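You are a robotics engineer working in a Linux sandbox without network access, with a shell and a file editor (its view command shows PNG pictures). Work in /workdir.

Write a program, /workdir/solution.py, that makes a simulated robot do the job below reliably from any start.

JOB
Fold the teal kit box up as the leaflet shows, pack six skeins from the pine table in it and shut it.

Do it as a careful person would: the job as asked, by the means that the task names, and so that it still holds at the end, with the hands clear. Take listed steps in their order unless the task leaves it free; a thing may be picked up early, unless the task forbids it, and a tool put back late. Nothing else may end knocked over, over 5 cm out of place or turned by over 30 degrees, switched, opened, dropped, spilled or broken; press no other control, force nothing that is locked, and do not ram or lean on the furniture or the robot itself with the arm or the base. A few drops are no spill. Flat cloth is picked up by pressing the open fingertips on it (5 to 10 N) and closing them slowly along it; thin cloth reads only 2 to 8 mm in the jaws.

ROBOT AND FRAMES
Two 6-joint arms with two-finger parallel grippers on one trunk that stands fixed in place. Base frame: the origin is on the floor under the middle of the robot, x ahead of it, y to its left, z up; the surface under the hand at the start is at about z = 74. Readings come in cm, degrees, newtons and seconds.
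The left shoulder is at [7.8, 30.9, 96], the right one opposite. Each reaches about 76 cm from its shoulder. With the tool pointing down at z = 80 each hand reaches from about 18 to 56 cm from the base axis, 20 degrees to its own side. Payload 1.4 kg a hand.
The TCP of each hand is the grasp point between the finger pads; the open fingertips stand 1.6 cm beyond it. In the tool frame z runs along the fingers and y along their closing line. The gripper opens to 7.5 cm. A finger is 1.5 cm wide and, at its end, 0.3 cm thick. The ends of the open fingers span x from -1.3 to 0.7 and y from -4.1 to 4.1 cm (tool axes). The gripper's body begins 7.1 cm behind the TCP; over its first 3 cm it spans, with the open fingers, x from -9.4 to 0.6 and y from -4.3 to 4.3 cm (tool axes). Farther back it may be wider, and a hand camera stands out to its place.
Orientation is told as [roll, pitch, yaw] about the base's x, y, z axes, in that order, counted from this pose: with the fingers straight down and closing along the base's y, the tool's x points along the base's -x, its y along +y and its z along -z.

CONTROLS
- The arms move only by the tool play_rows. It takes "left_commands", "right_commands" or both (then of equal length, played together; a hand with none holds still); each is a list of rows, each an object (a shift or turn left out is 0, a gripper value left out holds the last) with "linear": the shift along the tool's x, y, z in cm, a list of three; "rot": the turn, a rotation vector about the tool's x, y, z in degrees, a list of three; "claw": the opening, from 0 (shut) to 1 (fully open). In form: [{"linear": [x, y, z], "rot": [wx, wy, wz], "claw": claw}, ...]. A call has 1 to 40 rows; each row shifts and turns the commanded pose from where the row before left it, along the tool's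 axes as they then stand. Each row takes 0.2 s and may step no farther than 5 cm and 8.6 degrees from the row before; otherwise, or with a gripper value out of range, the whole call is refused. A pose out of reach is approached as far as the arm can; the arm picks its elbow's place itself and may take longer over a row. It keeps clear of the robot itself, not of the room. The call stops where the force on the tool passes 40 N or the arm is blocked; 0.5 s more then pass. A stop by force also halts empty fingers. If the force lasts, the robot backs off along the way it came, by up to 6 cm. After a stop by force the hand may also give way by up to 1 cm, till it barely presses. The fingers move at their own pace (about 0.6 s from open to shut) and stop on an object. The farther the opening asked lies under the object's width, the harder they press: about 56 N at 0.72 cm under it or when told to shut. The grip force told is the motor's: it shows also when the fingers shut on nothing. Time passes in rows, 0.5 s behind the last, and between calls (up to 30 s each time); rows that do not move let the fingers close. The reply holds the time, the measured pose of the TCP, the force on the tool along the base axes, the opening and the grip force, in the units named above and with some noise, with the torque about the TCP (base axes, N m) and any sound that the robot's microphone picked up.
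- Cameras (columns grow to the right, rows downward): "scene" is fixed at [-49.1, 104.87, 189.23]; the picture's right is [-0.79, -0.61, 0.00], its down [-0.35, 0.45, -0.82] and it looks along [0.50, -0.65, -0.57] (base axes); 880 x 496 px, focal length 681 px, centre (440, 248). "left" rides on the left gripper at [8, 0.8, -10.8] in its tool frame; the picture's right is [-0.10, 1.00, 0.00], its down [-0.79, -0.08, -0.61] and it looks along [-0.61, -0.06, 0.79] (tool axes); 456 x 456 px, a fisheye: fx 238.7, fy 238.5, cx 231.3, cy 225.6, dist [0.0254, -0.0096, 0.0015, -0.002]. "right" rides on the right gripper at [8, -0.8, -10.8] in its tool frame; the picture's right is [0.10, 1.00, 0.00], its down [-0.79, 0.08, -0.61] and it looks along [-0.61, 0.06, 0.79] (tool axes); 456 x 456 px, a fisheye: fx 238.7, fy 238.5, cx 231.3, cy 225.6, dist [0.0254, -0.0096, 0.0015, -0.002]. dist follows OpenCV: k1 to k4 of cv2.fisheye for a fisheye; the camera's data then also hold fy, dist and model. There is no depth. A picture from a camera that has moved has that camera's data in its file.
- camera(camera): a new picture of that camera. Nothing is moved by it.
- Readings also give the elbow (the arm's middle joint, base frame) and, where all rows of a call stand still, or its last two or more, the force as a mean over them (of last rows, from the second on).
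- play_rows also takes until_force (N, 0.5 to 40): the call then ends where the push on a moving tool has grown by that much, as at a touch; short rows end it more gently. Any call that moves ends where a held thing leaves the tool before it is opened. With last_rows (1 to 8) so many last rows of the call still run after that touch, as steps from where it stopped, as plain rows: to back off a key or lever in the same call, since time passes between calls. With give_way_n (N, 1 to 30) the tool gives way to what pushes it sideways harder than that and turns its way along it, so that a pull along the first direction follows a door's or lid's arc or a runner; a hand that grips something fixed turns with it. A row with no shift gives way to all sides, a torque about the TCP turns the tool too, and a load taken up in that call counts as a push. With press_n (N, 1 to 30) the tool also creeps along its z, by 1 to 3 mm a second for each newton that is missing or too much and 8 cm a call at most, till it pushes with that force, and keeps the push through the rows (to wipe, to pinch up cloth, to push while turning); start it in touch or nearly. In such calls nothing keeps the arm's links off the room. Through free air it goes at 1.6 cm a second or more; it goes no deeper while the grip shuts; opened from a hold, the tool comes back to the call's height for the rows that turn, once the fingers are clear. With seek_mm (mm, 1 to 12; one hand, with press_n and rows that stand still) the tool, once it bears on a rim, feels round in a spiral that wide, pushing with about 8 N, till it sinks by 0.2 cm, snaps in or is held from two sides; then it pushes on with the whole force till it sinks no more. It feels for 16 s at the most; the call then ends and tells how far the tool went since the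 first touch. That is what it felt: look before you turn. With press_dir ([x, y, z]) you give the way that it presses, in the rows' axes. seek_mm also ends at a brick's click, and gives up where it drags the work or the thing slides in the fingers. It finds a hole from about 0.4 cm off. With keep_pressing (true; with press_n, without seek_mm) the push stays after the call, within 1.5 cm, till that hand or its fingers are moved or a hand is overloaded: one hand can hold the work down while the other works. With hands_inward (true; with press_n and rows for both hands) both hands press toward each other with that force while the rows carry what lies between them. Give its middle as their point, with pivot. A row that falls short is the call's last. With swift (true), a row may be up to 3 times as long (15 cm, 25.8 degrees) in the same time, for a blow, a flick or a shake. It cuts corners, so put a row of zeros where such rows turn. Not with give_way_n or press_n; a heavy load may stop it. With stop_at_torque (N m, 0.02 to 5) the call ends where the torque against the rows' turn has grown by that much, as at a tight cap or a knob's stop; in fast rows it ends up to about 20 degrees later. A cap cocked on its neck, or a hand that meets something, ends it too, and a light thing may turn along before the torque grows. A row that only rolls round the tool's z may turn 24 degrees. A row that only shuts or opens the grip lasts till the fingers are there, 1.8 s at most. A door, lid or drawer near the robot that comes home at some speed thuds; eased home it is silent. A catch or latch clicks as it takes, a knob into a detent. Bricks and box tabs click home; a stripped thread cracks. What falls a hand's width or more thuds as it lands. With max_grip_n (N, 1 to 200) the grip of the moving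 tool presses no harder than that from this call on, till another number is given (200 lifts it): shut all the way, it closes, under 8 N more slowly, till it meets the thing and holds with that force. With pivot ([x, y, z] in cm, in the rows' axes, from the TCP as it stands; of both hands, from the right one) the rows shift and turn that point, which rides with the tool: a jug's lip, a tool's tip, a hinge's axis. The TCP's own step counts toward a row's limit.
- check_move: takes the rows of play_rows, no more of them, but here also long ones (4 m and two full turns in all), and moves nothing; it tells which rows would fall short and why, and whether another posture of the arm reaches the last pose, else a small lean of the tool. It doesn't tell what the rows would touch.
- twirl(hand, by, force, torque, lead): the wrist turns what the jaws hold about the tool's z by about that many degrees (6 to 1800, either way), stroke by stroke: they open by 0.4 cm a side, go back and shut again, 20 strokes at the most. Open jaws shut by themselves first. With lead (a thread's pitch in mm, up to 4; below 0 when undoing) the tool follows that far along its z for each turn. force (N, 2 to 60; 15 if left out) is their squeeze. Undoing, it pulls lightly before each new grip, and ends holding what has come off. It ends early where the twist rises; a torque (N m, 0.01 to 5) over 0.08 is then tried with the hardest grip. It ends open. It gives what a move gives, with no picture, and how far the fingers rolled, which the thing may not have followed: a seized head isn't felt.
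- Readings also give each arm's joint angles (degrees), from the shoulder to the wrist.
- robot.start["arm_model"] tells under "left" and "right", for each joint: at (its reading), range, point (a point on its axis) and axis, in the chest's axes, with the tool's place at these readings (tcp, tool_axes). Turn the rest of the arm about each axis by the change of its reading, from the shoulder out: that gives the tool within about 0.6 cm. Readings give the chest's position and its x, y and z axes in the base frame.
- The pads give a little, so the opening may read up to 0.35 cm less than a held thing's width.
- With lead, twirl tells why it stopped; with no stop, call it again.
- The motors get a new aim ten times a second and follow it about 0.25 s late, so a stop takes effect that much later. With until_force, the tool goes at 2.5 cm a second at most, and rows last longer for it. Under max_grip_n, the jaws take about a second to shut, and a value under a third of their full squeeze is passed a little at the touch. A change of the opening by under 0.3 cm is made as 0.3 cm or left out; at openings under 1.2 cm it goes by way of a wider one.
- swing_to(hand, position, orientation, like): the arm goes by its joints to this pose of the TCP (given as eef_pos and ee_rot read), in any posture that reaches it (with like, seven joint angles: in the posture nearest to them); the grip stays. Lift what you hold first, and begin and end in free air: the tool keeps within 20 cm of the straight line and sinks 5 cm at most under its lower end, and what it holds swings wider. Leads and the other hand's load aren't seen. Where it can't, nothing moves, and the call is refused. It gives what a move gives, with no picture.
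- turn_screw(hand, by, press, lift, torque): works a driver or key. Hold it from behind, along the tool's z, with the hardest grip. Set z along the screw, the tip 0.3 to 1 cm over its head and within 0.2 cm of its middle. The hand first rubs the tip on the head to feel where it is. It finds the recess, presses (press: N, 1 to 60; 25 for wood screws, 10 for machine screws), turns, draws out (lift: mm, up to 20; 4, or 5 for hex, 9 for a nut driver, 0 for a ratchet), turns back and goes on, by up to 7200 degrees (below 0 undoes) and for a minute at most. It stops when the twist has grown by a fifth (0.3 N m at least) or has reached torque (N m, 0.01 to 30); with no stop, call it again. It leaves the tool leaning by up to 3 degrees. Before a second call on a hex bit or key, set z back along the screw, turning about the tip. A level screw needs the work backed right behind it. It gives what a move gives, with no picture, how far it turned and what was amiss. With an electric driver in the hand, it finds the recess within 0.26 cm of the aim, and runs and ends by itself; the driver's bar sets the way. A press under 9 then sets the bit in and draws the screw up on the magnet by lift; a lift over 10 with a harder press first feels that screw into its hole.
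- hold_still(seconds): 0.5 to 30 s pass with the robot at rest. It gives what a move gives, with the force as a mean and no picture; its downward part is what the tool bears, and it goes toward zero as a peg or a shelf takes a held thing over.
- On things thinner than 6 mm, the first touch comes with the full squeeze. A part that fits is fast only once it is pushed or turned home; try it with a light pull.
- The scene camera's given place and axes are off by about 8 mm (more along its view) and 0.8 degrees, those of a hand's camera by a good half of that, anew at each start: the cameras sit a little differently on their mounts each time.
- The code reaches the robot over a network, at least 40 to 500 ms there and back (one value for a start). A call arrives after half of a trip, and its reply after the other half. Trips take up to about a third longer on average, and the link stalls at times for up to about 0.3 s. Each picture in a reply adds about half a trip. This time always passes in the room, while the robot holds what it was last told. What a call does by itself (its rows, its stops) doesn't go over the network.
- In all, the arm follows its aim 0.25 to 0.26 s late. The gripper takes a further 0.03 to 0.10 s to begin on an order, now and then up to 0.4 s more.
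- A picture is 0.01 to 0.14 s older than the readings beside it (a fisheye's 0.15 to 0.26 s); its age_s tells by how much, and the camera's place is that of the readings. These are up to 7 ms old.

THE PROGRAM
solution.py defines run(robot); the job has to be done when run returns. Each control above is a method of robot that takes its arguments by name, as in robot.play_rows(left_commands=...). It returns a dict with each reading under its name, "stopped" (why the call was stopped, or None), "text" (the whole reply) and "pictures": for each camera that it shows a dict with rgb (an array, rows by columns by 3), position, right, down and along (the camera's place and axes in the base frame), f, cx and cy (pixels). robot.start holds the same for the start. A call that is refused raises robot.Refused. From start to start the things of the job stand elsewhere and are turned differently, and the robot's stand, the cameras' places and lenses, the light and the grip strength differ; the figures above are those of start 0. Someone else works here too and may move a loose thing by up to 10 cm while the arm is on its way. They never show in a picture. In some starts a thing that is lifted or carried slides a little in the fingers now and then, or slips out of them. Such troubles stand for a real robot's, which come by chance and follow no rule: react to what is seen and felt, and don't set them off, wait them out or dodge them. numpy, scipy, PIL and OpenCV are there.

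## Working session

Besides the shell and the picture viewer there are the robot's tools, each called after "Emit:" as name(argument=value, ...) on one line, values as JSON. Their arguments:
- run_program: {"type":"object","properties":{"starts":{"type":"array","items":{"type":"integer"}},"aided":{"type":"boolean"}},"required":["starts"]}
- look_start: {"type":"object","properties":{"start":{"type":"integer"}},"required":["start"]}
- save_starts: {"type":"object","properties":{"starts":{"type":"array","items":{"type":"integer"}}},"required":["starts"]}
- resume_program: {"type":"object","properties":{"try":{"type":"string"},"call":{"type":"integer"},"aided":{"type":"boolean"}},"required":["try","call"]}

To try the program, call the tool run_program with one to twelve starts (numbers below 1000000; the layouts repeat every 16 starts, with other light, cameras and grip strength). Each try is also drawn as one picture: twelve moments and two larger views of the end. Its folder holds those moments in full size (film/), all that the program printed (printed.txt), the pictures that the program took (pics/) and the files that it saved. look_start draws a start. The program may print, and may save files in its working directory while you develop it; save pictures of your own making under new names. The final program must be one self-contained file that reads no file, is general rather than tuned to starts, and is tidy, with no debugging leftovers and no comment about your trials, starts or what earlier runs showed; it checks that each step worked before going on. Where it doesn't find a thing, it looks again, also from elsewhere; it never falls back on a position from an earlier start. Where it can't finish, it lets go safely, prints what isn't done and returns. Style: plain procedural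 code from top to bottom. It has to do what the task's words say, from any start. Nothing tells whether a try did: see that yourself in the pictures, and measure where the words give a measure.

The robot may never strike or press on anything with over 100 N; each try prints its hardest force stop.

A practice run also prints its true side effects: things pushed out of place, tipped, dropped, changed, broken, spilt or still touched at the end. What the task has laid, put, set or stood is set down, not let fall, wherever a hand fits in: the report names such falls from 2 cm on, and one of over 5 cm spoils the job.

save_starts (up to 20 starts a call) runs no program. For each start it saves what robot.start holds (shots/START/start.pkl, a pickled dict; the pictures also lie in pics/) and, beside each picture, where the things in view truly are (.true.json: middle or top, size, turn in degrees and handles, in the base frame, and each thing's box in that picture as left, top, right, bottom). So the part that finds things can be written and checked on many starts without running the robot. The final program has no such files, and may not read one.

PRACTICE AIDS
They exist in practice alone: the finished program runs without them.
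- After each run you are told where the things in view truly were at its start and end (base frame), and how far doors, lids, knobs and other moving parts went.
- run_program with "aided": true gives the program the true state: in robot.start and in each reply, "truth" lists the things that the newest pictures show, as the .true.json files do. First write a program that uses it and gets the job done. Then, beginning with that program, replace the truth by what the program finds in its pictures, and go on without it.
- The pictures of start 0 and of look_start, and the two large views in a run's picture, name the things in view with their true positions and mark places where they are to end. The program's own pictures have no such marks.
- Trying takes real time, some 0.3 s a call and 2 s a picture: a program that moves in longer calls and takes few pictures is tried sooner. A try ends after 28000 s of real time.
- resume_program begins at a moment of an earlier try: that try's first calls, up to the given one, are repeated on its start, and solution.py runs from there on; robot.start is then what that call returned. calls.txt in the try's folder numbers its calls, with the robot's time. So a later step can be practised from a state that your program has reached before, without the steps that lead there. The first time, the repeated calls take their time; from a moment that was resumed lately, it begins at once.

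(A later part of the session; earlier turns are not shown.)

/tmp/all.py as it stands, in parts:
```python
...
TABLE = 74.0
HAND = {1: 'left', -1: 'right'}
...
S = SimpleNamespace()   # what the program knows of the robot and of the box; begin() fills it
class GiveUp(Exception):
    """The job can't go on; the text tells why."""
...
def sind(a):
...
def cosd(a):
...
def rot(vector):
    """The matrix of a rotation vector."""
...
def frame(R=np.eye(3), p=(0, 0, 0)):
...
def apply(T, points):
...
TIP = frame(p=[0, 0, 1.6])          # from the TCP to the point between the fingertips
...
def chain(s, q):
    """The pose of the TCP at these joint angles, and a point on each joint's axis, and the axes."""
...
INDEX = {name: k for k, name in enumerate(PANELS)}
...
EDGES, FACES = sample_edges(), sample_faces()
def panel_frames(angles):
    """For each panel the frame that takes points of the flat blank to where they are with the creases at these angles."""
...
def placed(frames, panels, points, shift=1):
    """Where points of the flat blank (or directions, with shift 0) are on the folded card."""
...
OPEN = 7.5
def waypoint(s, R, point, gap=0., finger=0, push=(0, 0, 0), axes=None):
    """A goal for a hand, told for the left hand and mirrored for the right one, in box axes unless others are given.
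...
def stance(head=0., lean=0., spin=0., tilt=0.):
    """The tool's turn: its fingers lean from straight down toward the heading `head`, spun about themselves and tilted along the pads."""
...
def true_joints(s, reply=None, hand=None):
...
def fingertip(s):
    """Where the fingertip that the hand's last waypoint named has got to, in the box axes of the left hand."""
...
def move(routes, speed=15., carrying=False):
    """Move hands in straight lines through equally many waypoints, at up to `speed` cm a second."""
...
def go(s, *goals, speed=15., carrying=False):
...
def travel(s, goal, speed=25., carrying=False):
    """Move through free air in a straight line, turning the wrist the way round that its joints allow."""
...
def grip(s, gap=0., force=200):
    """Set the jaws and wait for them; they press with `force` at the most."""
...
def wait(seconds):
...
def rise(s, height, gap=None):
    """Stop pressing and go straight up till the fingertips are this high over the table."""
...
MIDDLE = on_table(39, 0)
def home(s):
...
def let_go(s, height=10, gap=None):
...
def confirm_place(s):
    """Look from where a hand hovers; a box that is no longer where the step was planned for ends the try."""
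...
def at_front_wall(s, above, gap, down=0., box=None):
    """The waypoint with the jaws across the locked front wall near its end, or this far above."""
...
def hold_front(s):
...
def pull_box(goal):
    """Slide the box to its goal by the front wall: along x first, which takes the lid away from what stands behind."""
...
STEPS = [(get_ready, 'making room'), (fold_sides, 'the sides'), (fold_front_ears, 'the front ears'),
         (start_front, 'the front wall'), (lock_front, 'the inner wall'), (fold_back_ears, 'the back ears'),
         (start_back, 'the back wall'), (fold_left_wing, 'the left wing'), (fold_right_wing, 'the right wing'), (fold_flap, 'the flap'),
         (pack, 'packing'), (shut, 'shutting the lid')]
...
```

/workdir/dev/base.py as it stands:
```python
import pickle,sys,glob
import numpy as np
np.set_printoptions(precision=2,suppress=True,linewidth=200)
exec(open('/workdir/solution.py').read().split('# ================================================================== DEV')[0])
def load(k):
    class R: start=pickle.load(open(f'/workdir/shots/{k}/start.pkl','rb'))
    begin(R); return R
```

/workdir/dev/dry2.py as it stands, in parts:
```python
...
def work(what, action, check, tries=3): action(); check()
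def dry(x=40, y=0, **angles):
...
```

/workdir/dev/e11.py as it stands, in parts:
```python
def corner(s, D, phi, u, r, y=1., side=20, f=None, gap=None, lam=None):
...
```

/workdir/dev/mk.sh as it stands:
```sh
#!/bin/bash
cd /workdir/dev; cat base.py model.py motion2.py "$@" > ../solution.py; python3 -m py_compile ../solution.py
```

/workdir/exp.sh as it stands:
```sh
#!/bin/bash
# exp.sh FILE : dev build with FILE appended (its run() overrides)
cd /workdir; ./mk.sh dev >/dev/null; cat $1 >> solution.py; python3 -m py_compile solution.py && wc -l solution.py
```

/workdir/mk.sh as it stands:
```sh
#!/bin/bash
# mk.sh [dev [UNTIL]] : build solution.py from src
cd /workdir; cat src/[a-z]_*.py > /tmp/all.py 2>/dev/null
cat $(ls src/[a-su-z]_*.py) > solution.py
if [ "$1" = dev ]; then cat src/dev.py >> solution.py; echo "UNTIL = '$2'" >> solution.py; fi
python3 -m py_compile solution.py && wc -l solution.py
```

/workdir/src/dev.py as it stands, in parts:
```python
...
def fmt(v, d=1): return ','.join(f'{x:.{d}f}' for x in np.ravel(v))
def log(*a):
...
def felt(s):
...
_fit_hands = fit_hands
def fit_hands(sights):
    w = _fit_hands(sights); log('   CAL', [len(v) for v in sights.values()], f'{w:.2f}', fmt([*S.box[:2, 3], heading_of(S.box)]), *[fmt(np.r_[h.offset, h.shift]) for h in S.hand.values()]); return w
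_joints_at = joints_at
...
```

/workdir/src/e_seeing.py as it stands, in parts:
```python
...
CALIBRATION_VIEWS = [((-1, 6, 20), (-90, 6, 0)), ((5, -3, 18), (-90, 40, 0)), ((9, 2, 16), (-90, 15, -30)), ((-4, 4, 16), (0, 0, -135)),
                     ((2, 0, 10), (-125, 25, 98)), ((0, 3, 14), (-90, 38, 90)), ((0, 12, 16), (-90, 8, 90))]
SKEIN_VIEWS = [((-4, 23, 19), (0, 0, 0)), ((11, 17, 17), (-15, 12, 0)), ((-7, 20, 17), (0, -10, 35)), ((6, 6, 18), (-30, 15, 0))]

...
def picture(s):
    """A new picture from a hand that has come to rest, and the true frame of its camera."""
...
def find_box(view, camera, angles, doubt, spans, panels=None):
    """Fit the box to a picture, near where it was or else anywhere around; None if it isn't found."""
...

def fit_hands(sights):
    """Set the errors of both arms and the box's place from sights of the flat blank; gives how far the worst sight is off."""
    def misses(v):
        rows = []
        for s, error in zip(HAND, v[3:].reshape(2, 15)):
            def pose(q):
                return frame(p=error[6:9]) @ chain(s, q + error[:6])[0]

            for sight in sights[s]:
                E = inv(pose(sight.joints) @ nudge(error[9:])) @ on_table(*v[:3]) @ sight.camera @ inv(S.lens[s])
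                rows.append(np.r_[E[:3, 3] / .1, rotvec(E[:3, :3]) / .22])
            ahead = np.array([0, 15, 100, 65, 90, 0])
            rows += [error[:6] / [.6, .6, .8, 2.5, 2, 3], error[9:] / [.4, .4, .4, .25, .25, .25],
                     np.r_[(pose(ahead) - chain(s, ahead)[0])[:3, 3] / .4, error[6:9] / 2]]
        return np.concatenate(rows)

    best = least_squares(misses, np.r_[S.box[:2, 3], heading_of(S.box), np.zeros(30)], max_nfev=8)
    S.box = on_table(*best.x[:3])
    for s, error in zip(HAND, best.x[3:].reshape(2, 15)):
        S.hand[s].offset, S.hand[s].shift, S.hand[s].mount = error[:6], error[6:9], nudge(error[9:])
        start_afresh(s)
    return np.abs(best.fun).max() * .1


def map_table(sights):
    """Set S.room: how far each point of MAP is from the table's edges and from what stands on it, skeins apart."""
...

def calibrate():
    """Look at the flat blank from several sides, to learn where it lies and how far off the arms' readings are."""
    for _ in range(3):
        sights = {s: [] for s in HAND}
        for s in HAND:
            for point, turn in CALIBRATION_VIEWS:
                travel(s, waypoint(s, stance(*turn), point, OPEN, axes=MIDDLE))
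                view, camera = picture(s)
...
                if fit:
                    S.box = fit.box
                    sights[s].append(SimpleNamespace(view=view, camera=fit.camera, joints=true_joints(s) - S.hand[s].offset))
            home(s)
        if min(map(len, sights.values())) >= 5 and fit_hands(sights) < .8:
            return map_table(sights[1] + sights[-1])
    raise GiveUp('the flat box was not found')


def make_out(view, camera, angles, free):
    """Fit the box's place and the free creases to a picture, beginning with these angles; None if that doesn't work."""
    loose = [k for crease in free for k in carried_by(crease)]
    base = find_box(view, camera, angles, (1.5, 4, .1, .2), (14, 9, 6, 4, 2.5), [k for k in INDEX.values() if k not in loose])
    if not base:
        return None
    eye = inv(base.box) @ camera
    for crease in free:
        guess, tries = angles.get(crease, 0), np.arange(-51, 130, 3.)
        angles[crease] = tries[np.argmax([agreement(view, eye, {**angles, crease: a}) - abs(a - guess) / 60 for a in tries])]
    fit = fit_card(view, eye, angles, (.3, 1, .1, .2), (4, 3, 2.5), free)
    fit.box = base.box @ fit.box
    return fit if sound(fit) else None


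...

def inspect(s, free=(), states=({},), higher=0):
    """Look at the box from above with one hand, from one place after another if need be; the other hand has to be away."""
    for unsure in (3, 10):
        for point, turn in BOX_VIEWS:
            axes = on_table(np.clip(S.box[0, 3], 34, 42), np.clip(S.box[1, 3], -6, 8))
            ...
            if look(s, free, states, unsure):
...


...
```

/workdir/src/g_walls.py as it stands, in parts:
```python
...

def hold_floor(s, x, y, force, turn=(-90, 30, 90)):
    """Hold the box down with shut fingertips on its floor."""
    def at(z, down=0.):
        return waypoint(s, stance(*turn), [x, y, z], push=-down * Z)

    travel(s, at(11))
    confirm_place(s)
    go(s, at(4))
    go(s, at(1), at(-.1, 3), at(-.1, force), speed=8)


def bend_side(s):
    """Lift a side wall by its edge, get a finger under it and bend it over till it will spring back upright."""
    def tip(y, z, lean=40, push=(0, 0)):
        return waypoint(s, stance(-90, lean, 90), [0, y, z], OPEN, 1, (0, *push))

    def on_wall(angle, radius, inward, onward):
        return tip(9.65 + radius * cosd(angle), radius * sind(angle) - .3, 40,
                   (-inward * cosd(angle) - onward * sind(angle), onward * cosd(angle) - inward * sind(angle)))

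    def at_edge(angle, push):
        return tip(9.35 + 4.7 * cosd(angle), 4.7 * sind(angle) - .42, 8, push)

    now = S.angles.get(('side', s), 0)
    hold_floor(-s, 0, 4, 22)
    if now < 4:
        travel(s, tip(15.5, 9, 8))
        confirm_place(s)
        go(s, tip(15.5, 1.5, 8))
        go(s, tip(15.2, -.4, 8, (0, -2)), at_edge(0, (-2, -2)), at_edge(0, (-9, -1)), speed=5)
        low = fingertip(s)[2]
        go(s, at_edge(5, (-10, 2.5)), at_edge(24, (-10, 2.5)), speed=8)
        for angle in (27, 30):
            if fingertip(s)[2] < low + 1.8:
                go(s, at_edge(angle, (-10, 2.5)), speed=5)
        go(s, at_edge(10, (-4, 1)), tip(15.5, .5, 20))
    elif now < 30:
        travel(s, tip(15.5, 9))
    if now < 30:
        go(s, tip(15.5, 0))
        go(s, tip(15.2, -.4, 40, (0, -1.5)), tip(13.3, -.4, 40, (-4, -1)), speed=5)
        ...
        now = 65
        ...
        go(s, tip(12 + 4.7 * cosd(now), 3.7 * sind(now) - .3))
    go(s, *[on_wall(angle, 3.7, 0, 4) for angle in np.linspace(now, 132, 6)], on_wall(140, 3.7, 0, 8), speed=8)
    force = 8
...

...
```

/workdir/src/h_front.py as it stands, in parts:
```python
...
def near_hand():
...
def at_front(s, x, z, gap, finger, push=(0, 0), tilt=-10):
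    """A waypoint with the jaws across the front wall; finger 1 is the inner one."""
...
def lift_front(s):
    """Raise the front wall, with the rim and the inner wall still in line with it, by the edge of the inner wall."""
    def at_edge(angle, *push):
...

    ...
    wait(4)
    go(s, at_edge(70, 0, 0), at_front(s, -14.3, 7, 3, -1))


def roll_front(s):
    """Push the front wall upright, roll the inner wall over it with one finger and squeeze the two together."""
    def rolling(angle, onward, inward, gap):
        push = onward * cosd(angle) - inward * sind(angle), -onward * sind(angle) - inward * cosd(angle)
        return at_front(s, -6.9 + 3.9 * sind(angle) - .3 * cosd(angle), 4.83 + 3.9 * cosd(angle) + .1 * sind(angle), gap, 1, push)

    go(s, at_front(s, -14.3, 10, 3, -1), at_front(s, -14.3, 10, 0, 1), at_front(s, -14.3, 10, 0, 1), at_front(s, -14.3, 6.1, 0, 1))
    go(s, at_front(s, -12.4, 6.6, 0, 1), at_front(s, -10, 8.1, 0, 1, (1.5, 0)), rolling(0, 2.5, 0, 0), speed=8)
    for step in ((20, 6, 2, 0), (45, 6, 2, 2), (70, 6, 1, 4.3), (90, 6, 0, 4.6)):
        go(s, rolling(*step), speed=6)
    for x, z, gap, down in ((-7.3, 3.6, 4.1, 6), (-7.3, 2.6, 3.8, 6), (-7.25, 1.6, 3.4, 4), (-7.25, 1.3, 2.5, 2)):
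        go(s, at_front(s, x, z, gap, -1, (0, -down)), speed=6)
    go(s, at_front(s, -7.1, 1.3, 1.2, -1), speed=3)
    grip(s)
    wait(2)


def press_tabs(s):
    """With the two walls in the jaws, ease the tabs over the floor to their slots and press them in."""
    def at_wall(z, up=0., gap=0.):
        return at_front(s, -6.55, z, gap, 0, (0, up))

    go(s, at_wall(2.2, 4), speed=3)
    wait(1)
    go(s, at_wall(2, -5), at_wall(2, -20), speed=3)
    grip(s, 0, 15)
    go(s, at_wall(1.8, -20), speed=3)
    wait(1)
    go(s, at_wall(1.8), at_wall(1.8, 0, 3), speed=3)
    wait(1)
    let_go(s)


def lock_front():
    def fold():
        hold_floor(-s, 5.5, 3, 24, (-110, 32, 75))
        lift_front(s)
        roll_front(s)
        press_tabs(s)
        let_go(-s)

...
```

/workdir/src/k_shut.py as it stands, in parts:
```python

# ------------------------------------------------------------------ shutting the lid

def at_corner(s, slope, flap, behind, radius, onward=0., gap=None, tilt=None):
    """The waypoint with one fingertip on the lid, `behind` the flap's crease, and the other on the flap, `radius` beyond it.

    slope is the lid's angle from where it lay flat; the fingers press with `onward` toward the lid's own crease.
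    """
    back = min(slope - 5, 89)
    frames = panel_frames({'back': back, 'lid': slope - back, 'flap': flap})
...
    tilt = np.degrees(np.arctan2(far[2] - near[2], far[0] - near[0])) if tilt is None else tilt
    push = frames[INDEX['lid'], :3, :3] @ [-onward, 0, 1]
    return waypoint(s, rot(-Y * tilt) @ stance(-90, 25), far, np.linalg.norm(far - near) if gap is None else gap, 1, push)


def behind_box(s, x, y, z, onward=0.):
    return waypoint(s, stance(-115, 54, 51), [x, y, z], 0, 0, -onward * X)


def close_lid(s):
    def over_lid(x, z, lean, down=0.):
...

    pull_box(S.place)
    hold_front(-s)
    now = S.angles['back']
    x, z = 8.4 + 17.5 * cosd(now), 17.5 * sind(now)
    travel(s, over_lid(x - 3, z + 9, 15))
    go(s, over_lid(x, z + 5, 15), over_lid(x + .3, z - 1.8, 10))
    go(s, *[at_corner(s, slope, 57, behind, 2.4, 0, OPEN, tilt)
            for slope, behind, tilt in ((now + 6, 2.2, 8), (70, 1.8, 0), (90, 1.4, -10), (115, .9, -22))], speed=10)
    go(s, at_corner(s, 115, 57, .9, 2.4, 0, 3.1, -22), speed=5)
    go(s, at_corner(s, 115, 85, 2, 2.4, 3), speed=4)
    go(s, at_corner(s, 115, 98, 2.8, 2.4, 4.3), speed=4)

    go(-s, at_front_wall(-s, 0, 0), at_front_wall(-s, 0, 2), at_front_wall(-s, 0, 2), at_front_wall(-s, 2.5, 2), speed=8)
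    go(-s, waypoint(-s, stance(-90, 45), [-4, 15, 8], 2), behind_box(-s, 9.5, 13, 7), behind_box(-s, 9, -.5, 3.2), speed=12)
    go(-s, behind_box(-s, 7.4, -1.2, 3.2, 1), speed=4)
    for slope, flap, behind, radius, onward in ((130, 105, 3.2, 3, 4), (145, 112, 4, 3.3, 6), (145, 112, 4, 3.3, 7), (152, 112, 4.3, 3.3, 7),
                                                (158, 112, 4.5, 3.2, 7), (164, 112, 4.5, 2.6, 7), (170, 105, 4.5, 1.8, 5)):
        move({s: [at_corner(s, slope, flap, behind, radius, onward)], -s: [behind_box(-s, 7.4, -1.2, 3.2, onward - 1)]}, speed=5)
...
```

```bash
cd /workdir; cat > x/touch.py <<'E'
def fold_sides():
    for s in HAND:
        for turn, x, y in (((-90, 30, 90), 0, 4), ((-90, 30, 90), -8, 8), ((0, 5, 0), -4, 4), ((-90, 37, 0), -4, 6), ((0, 0, -90), -6, 5)):
            def at(z, down=0.):
                return waypoint(s, stance(*turn), [x, y, z], push=-down * Z)
            travel(s, at(6))
            go(s, at(2), at(.2, 0), at(-.2, 4), speed=5)
            a = fingertip(s)[2], felt(s)[2]
            go(s, at(-.2, 20), speed=5)
            log('  TOUCH', s, turn, fmt([*a, fingertip(s)[2], felt(s)[2]], 2), fmt(true_joints(s) - S.hand[s].offset, 0))
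            rise(s, 6)
        home(s)
    raise GiveUp('x')
STEPS[1] = (fold_sides, '')
E
./exp.sh x/touch.py; cat dev/tips.py | head -40
```

```text
1728 solution.py
exec(open('base.py').read())
from view import montage
d=pickle.load(open('../runs/003_start7/shots.pkl','rb'))['shots']
cal={'left':([0.45, -0.07, 0.09],[0.47, -0.7, -0.66]),'right':([-0.16, 0.04, -0.05],[-0.44, -0.12, -0.23])}
ims=[]
for i in (3,15,27):
    s=d[i];h=s['cam'];pic=s['pic']
    M0=inv(read_pose(s['r'],h))@cam_frame(pic)
    M=frame(from_rotvec(cal[h][0]),cal[h][1])@M0
    print(M0.round(4).tolist(),s['r'][h+'_opening'])
    k=6;x0,y0=140,185
    im=np.clip(255*(cv2.resize(pic['rgb'][y0:y0+90,x0:x0+190],None,fx=k,fy=k,interpolation=cv2.INTER_CUBIC)/255.)**.6,0,255).astype(np.uint8)
    w=s['r'][h+'_opening']/2
    for MM,c in ((M0,(255,0,0)),(M,(0,255,0))):
        for sg in (-1,1):
            P=np.array([[.7,sg*w,-3],[.7,sg*w,1.6],[.7,sg*(w+.3),1.6],[-.6,sg*(w+.3),1.6],[-.6,sg*w,1.6],[.7,sg*w,1.6]])
            uv=(project(pic,apply(inv(MM),P))-[x0,y0]+.5)*k
            cv2.polylines(im,[np.int32(uv)],False,c,1)
    ims.append(im)
montage(ims,1,'../tmp/v.png')
```

Emit:
resume_program(try="069_start4", call=112, aided=true)

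```text
start 4: the program ran to its end; ended at 224 s after 19 calls; force stops 1, the hardest at 40 N; side effects: kit box is still touched; picture: runs/071_start4/film.png
truly, at the start (base frame, cm): teal kit box middle [41.4, -5.2, 74.1], turned -118.0 degrees; skein middle [61.7, 10.8, 75.3], turned -101.0 degrees; teal kit box inside top [41.6, -5.3, 74.3], turned -118.0 degrees; skein middle [39.4, -27.3, 75.3], turned -83.0 degrees; skein middle [64.7, 3.4, 75.3], turned -172.0 degrees; skein middle [47.4, -33.9, 75.3], turned -48.0 degrees; skein middle [56.2, -31.9, 75.3], turned 17.0 degrees; skein middle [45.4, 17.5, 75.3], turned 161.0 degrees; long flipper middle [34.2, -68.0, 74.9], turned -94.0 degrees; short flipper middle [43.6, -67.7, 75.0], turned -87.0 degrees; teal kit box inner wall middle [28.5, 1.6, 74.1], turned to -0.0 degrees (shut 90.0, open 0.0); teal kit box wall top middle [30.9, 0.4, 74.1], turned to -0.0 degrees (shut 90.0, open 0.0); teal kit box front wall middle [33.2, -0.9, 74.1], turned to -0.0 degrees (shut 90.0, open 0.0); teal kit box left front ear middle [38.7, 9.8, 74.1], turned to -0.0 degrees (shut 90.0, open 0.0); short flipper middle [31.6, -78.7, 75.0], turned -87.0 degrees; turtle tail middle [52.5, -65.8, 74.8], turned -90.0 degrees
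truly, at the end (base frame, cm): teal kit box middle [41.4, -5.3, 74.2], turned -118.0 degrees; skein middle [29.7, 19.9, 75.3], turned 160.0 degrees; teal kit box inside top [41.6, -5.3, 74.4], turned -118.0 degrees; skein middle [36.3, 20.1, 75.3], turned -82.0 degrees; skein middle [42.7, 20.3, 75.3], turned -158.0 degrees; skein middle [47.4, -33.9, 75.3], turned -48.0 degrees; skein middle [56.2, -31.9, 75.3], turned 17.0 degrees; skein middle [39.4, -27.3, 75.3], turned -83.0 degrees; teal kit box front wall middle [33.2, -0.9, 74.2], turned to 0.1 degrees (shut 90.0, open 0.0); teal kit box left front ear middle [38.7, 9.8, 74.2], turned to 0.0 degrees (shut 90.0, open 0.0); teal kit box wall top middle [30.8, 0.4, 74.2], turned to 0.1 degrees (shut 90.0, open 0.0); teal kit box left side middle [47.1, 5.3, 74.2], turned to 0.0 degrees (shut 90.0, open 0.0); teal kit box inner wall middle [28.5, 1.6, 74.2], turned to 0.0 degrees (shut 90.0, open 0.0); teal kit box back wall middle [49.6, -9.6, 74.2], turned to -0.3 degrees (shut 90.0, open 0.0); teal kit box left back ear middle [55.2, 1.0, 74.2], turned to 0.0 degrees (shut 90.0, open 0.0); teal kit box right front ear middle [27.4, -11.4, 74.2], turned to 0.0 degrees (shut 90.0, open 0.0)
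truly, parts that move: teal kit box inner wall turns from 90 (shut) to 0 (open) degrees: -0 at the start, -0 to -0 on the way, 0 at the end; teal kit box wall top turns from 90 (shut) to 0 (open) degrees: -0 at the start, -0 to 0.1 on the way, 0.1 at the end; teal kit box front wall turns from 90 (shut) to 0 (open) degrees: -0 at the start, -0 to 0.1 on the way, 0.1 at the end; teal kit box left front ear turns from 90 (shut) to 0 (open) degrees: -0 at the start, -0 to -0 on the way, 0 at the end; teal kit box right side turns from 90 (shut) to 0 (open) degrees: 0 at the start, 0 to 0 on the way, 0 at the end; teal kit box right back ear turns from 90 (shut) to 0 (open) degrees: 0 at the start, 0 to 0 on the way, 0 at the end; teal kit box right front ear turns from 90 (shut) to 0 (open) degrees: -0 at the start, -0 to -0 on the way, 0 at the end; teal kit box left side turns from 90 (shut) to 0 (open) degrees: 0 at the start, 0 to 0 on the way, 0 at the end
GAVE UP Mishap('stopped in row 4 (left hand): the force on the tool passed its limit at 40 N (the readings are from after the stop); the commanded pose is now the measured one')
```

```bash
cd /workdir; grep TOUCH runs/071*/log.txt
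```

```text
  TOUCH 1 (-90, 30, 90) -0.33,-3.47,-0.86,-19.54 32,68,55,50,62,1
  TOUCH 1 (-90, 30, 90) -0.32,-3.63,-0.74,-20.50 26,50,91,34,62,-5
  TOUCH 1 (0, 5, 0) -0.24,-2.20,-0.62,-18.53 43,53,78,39,93,13
  TOUCH 1 (-90, 37, 0) 0.04,-4.60,-0.43,-20.35 32,47,94,32,55,-89
```

```bash
cd /workdir
python3 - <<'E'
p='src/e_seeing.py'; t=open(p).read()
t=t.replace('''def fit_hands(sights):
    """Set the errors of both arms and the box's place from sights of the flat blank; gives how far the worst sight is off."""''','''def fit_hands(sights, touches):
    """Set the errors of both arms and the box's place from sights of the flat blank and touches on it; gives the worst misfit."""''')
t=t.replace('''            ahead = np.array''','''            rows += [[((pose(joints) @ TIP)[2, 3] - TABLE - TOUCH_HEIGHT) / .05] for joints in touches[s]]
            ahead = np.array''')
a=t.index('def calibrate'); b=t.index('def make_out')
t=t[:a]+'''def touch_floor(s):
    """Set the shut fingertips lightly on the flat blank; gives the joint angles that are read there."""
    def at(z, down=0.):
        return waypoint(s, stance(-90, 8, 90), [-3, 6, z], push=-down * Z)

    travel(s, at(9))
    go(s, at(2), at(.2), at(-.2, 3.5), speed=6)
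    joints = true_joints(s) - S.hand[s].offset
    rise(s, 9)
    home(s)
    return joints


def calibrate():
    """Look at the flat blank from several sides and touch it, to learn where it lies and how far off the arms' readings are."""
    for _ in range(3):
        sights = {s: [] for s in HAND}
        for s in HAND:
            for point, turn in CALIBRATION_VIEWS:
                travel(s, waypoint(s, stance(*turn), point, OPEN, axes=MIDDLE))
                view, camera = picture(s)
                fit = find_box(view, camera, {}, (.01, .01, 2, 4), (30, 20, 12, 8, 5, 3, 2.5, 2.5))
                if fit:
                    S.box = fit.box
                    sights[s].append(SimpleNamespace(view=view, camera=fit.camera, joints=true_joints(s) - S.hand[s].offset))
            home(s)
        if min(map(len, sights.values())) >= 5 and fit_hands(sights, {s: [] for s in HAND}) < .8:
            fit_hands(sights, {s: [touch_floor(s)] for s in HAND})
            return map_table(sights[1] + sights[-1])
    raise GiveUp('the flat box was not found')


'''+t[b:]
t=t.replace("SKEIN_VIEWS =","TOUCH_HEIGHT = .14      # where fingertips are read that press lightly on the card\nSKEIN_VIEWS =")
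t=t.replace('''def inspect(s, free=(), states=({},), higher=0):
    """Look at the box from above with one hand, from one place after another if need be; the other hand has to be away."""
''','''def inspect(s, free=(), states=({},)):
    """Look at the box from above with one hand, from one place after another if need be; the other hand has to be away."""
    card = np.concatenate([placed(panel_frames({**S.angles, **state}), EDGES.panel, EDGES.point) for state in states])
    higher = max(0, card[card[:, 0] < 12, 2].max() - 13)
''')
open(p,'w').write(t)

p='src/dev.py'; t=open(p).read()
t=t.replace("def fit_hands(sights):\n    w = _fit_hands(sights);","def fit_hands(sights, touches):\n    before = [fmt((frame(p=S.hand[s].shift) @ chain(s, q + S.hand[s].offset)[0] @ TIP)[2, 3] - TABLE, 2) for s in HAND for q in touches[s]]\n    w = _fit_hands(sights, touches);").replace("f'{w:.2f}', fmt([*S.box","before, f'{w:.2f}', fmt([*S.box")
open(p,'w').write(t)

p='src/g_walls.py'; t=open(p).read()
a=t.index('def hold_floor'); b=t.index('    go(s, *[on_wall(angle, 3.7, 0, 4) for angle in np.linspace(now')
t=t[:a]+'''def hold_floor(s, x, y, force, turn=(-90, 30, 90)):
    """Hold the box down with shut fingertips on its floor; gives the waypoint of that."""
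    def at(z, down=0.):
        return waypoint(s, stance(*turn), [x, y, z], push=-down * Z)

    travel(s, at(11))
    confirm_place(s)
    go(s, at(4))
    go(s, at(1), at(-.1, 3), at(-.1, force), speed=8)
    return S.hand[s].goal


def bend_side(s):
    """Lift a side wall by its edge, get a finger under it and bend it over till it will spring back upright."""
    def tip(y, z, lean=40, push=(0, 0)):
        return waypoint(s, stance(-90, lean, 90), [0, y, z], OPEN, 1, (0, *push))

    def on_wall(angle, radius, inward, onward):
        return tip(9.65 + radius * cosd(angle), radius * sind(angle) - .3, 40,
                   (-inward * cosd(angle) - onward * sind(angle), onward * cosd(angle) - inward * sind(angle)))

    def lift(*steps):
        """The pad rubs the wall's edge up, while the other hand keeps the blank from sliding."""
        move({s: [tip(9.35 + 4.7 * cosd(angle), 4.7 * sind(angle) - .42, 8, (-inward, up)) for angle, inward, up in steps],
              -s: [SimpleNamespace(**{**vars(hold), 'push': hold.push + .55 * inward * s * S.box[:3, 1]}) for _, inward, _ in steps]}, speed=4)

    now = S.angles.get(('side', s), 0)
    hold = hold_floor(-s, 0, 4, 22)
    if now < 15:
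        travel(s, tip(15.5, 9, 8))
        confirm_place(s)
        go(s, tip(15.5, 1.5, 8))
        go(s, tip(15.2, -.3, 8, (0, -1)), speed=5)
        lift((0, 2, -1), (0, 10, -1))
        lift((2, 10, 1), (5, 10, 2.5), (10, 10, 3), (15, 10, 3.5))
        lift((22, 10, 3), (30, 9, 2.5))
        lift((38, 8, 2), (45, 7, 2))
        wait(2)
        lift((30, 3, 1), (20, 0, 0))
        go(s, tip(15.5, 1.2, 20))
    elif now < 30:
        travel(s, tip(15.5, 9))
    if now < 30:
        go(s, tip(15.5, .6))
        go(s, tip(13.6, .6), on_wall(20, 3.9, 1, 3), on_wall(35, 3.8, 1, 4), on_wall(50, 3.7, 1, 4), speed=6)
        now = 65
    else:
        travel(s, tip(12.5 + 4.7 * cosd(now), 10))
        go(s, tip(12 + 4.7 * cosd(now), 3.7 * sind(now) - .3))
'''+t[b:]
open(p,'w').write(t)

p='src/h_front.py'; t=open(p).read()
t=t.replace("go(s, at_edge(70, 0, 0), at_front(s, -14.3, 7, 3, -1))","go(s, at_edge(70, 0, 0), at_front(s, -14.3, 7, 3, -1), at_front(s, -14.3, 10, 3, -1))")
a=t.index('def roll_front')
t=t[:a]+'''def roll_front(s):
    """Push the front wall upright and roll the inner wall over it with one finger, while the other comes to lie before it."""
    def rolling(angle, onward, inward, gap):
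        push = onward * cosd(angle) - inward * sind(angle), -onward * sind(angle) - inward * cosd(angle)
        return at_front(s, -6.9 + 4.4 * sind(angle) - .3 * cosd(angle), 4.83 + 4.4 * cosd(angle) + .1 * sind(angle), gap, 1, push)

    travel(s, at_front(s, -14.3, 10, 0, 1))
    go(s, at_front(s, -14.3, 6.4, 0, 1))
    go(s, at_front(s, -12.6, 7, 0, 1), at_front(s, -10.2, 8.6, 0, 1, (1.5, 0)), rolling(0, 2.5, 0, 0), speed=8)
    for step in ((20, 5.5, 1.5, 0), (45, 5.5, 1.5, 2.2), (70, 5.5, .5, 4.8), (90, 5.5, 0, 5.1)):
        go(s, rolling(*step), speed=6)


def catch_front(s):
    """With the inner wall already rolled over, push the front wall upright and bring the other finger over the inner wall."""
    travel(s, at_front(s, -11.5, 10, OPEN, -1))
    go(s, at_front(s, -11.5, 3.2, OPEN, -1))
    go(s, *[at_front(s, -7.1 - 4.1 * cosd(angle), 4.1 * sind(angle), OPEN, -1, (3, 0)) for angle in (50, 70, 90)], speed=6)
    go(s, at_front(s, -7.2, 4.3, OPEN, -1, (2, 0)), at_front(s, -7.2, 4.3, 4.7, -1, (2, 0)), speed=4)


def press_tabs(s):
    """Squeeze the two walls together, ease the tabs over the floor to their slots and press them in; tells whether they clicked."""
    def at_wall(above, up=0., gap=0.):
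        return at_front(s, -6.55, low + above, gap, 0, (0, up))

    clicks, down = S.clicks, 5
    go(s, at_front(s, -7.25, 1.2, 2.9, -1, (0, -down)), speed=6)
    while fingertip(s)[2] > 1.35 and down < 18:     # held higher up, the tabs jam on the floor
        down += 2.5
        go(s, at_front(s, -7.25, 1.2, 2.9, -1, (0, -down)), speed=6)
    low = fingertip(s)[2]
    go(s, at_front(s, -7.1, low, 1.2, -1), speed=3)
    grip(s)
    wait(2)
    go(s, at_wall(.7, 4), speed=3)
    wait(1)
    go(s, at_wall(.2, -4), at_wall(0, -17), speed=3)
    grip(s, 0, 15)
    go(s, at_wall(-.2, -17), speed=3)
    wait(1)
    go(s, at_wall(0), at_front(s, -7.25, low, 2.9, -1), speed=3)
    return S.clicks > clicks


def lock_front():
    def fold():
        hold_floor(-s, 5.5, 3, 24, (-110, 32, 75))
        if S.angles['front'] < 40:
            lift_front(s)
        if S.angles.get('inner', 0) < 25:
            roll_front(s)
        else:
            catch_front(s)
        for x, z, gap, down in ((-7.3, 3.4, 4.6, 6), (-7.3, 2.5, 4.2, 7), (-7.25, 1.7, 3.6, 6)):
            go(s, at_front(s, x, z, gap, -1, (0, -down)), speed=6)
        for _ in range(3):
            if press_tabs(s):
                break
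        let_go(s)
        let_go(-s)

    def check():
        states = [dict(front=front, rim=rim, inner=inner) for front, rim, inner in ((89.5, 80, 99), (52, 55, 55), (52, 55, 5), (35, 0, 0))]
        inspect(-s, ['front'], states)
        home(-s)
        return S.angles['front'] > 82 and S.angles['inner'] > 90

    s = -near_hand()
    work('the inner wall is not locked', fold, check, 4)
    S.angles['front'] = 89.5
'''
open(p,'w').write(t)

open('src/k_shut.py','w').write('''

# ------------------------------------------------------------------ shutting the lid

def back_at(slope):
    """The back wall's angle when the lid is pushed to this slope: a lid that has never been bent first stands the wall up."""
    return min(89, slope - 5 if S.angles.get('lid', 0) < 20 else slope / 2 - 1)


def at_corner(s, slope, flap, behind, radius, onward=0., down=1., gap=None, tilt=None):
    """The waypoint with one fingertip on the lid, `behind` the flap's crease, and the other on the flap, `radius` beyond it.

    slope is the lid's angle from where it lay flat; the fingers press with `onward` toward its own crease and `down` on its face.
    """
    frames = panel_frames({'back': back_at(slope), 'lid': slope - back_at(slope), 'flap': flap})
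    far, near = apply(frames[INDEX['lid']], [24.4 - behind, 1.5, -.15]), apply(frames[INDEX['flap']], [24.4 + radius, 1.5, -.05])
    tilt = np.degrees(np.arctan2(far[2] - near[2], far[0] - near[0])) if tilt is None else tilt
    push = frames[INDEX['lid'], :3, :3] @ [-onward, 0, down]
    return waypoint(s, rot(-Y * tilt) @ stance(-90, 25), far, np.linalg.norm(far - near) if gap is None else gap, 1, push)


def behind_box(s, slope, off=0., onward=0., y=-1.2, z=3.2):
    """The waypoint with shut fingertips on the back wall, or this far off it."""
    return waypoint(s, stance(-115, 54, 51), [7.35 + 3.2 / np.tan(np.radians(back_at(slope))) + off, y, z], 0, 0, -onward * X)


def close_lid(s):
    """One hand bends the flap in while it lowers the lid. The other holds the box, first by its front and then from behind."""
    def over_lid(x, z, lean, down=0.):
        return waypoint(s, rot(-Y * lean) @ stance(-90, 25), [x, 1.5, z], OPEN, 1, -down * Z)

    pull_box(S.place)
    hold_front(-s)
    x, _, z = apply(panel_frames(S.angles)[INDEX['lid']], [24.4, 0, 0]) + 1.4 * X
    now, flap = S.angles['back'] + S.angles.get('lid', 0), S.angles['flap'] + 3
    if now < 70:
        travel(s, over_lid(x - 3, z + 9, 15))
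        go(s, over_lid(x, z + 5, 15), over_lid(x + .3, z - 1.8, 10))
        go(s, *[at_corner(s, slope, flap, behind, 2.4, 0, 1, OPEN, tilt)
                for slope, behind, tilt in ((now + 6, 2.2, 8), (70, 1.8, 0), (90, 1.4, -10))], speed=10)
    else:
        travel(s, over_lid(x, z + 6, -12))
        go(s, over_lid(x, z - 1, -15), speed=8)
    go(s, at_corner(s, 115, flap, .9, 2.4, 0, 1, OPEN, -22), speed=10)
    go(s, at_corner(s, 115, flap, .9, 2.4, 0, 1, 3.1, -22), speed=5)
    go(s, *([at_corner(s, 115, 85, 2, 2.4, 3), at_corner(s, 115, 96, 2.8, 2.4, 4.3)] if now < 70 else [at_corner(s, 118, 75, 1.6, 2.4, 1.5)]), speed=4)

    go(-s, at_front_wall(-s, 0, 0), at_front_wall(-s, 0, 2), at_front_wall(-s, 0, 2), at_front_wall(-s, 2.5, 2), speed=8)
    go(-s, waypoint(-s, stance(-90, 45), [-4, 15, 8], 2), behind_box(-s, 118, 2, 0, 13, 7), behind_box(-s, 118, 1.6, 0, -.5), speed=12)
    go(-s, behind_box(-s, 118, 0, 1), speed=4)
    for slope, *corner in ((130, 102, 3.2, 3, 4, 1.5), (145, 108, 4, 3.3, 6, 2), (152, 108, 4.3, 3.3, 7, 2.5), (158, 108, 4.5, 3.3, 7, 3),
                           (165, 108, 4.5, 3.3, 7, 4), (168, 100, 4.5, 3.1, 5, 5)):
        move({s: [at_corner(s, slope, *corner)], -s: [behind_box(-s, slope, 0, corner[3] - 1.5)]}, speed=5)
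    move({s: [at_corner(s, 171, 85, 4.5, 2, 1, 7)], -s: [behind_box(-s, 171, 0, 1)]}, speed=4)
    move({s: [at_corner(s, 176, 90, 4.5, 1, 0, 6, OPEN, 0)], -s: [behind_box(-s, 180)]}, speed=5)
    go(s, over_lid(-1.4, 5, 0, 4), speed=4)
    wait(7)
    go(s, over_lid(-1.4, 5, 0), over_lid(-1.4, 6, 0), speed=3)
    go(-s, behind_box(-s, 180, 2, 0, -.5), behind_box(-s, 180, 2, 0, 12, 8))
    home(-s)
    let_go(s, 19)


def shut():
    def check():
        wait(10)
        inspect(1, ['back', 'lid'], [dict(back=88, lid=91, flap=88), dict(back=51, lid=50, flap=58), {}])
        home(1)
        return S.angles['back'] > 78 and S.angles['back'] + S.angles['lid'] > 172

    work('the lid is not shut', lambda: close_lid(1), check, 4)
''')
E
./mk.sh dev; cat > tmp/d1.py <<'E'
exec(open('/workdir/dev/base.py').read()); exec(open('/workdir/dev/dry2.py').read())
def opening(s): return .9
for x,y,a in ((34.5,0,dict(back=44,flap=54)),(34.5,0,dict(back=51,lid=50,flap=58))):
    print(x,y); dry(x,y,**a); close_lid(1)
E
python3 tmp/d1.py
```

```text
1771 solution.py
34.5 0
   R close_lid:1569 lim=1.5j4 miss=1.4
   R close_lid:1579 lim=1.5j4 miss=1.5
34.5 0
   L close_lid:1562 lim=1.5j4 miss=3.9
   L close_lid:1563 lim=1.5j4 miss=2.7
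   L close_lid:1565 lim=1.5j4
   R close_lid:1569 lim=1.5j3 miss=3.9
   R close_lid:1570 lim=1.5j3
   R close_lid:1579 lim=1.5j4 miss=1.5
```

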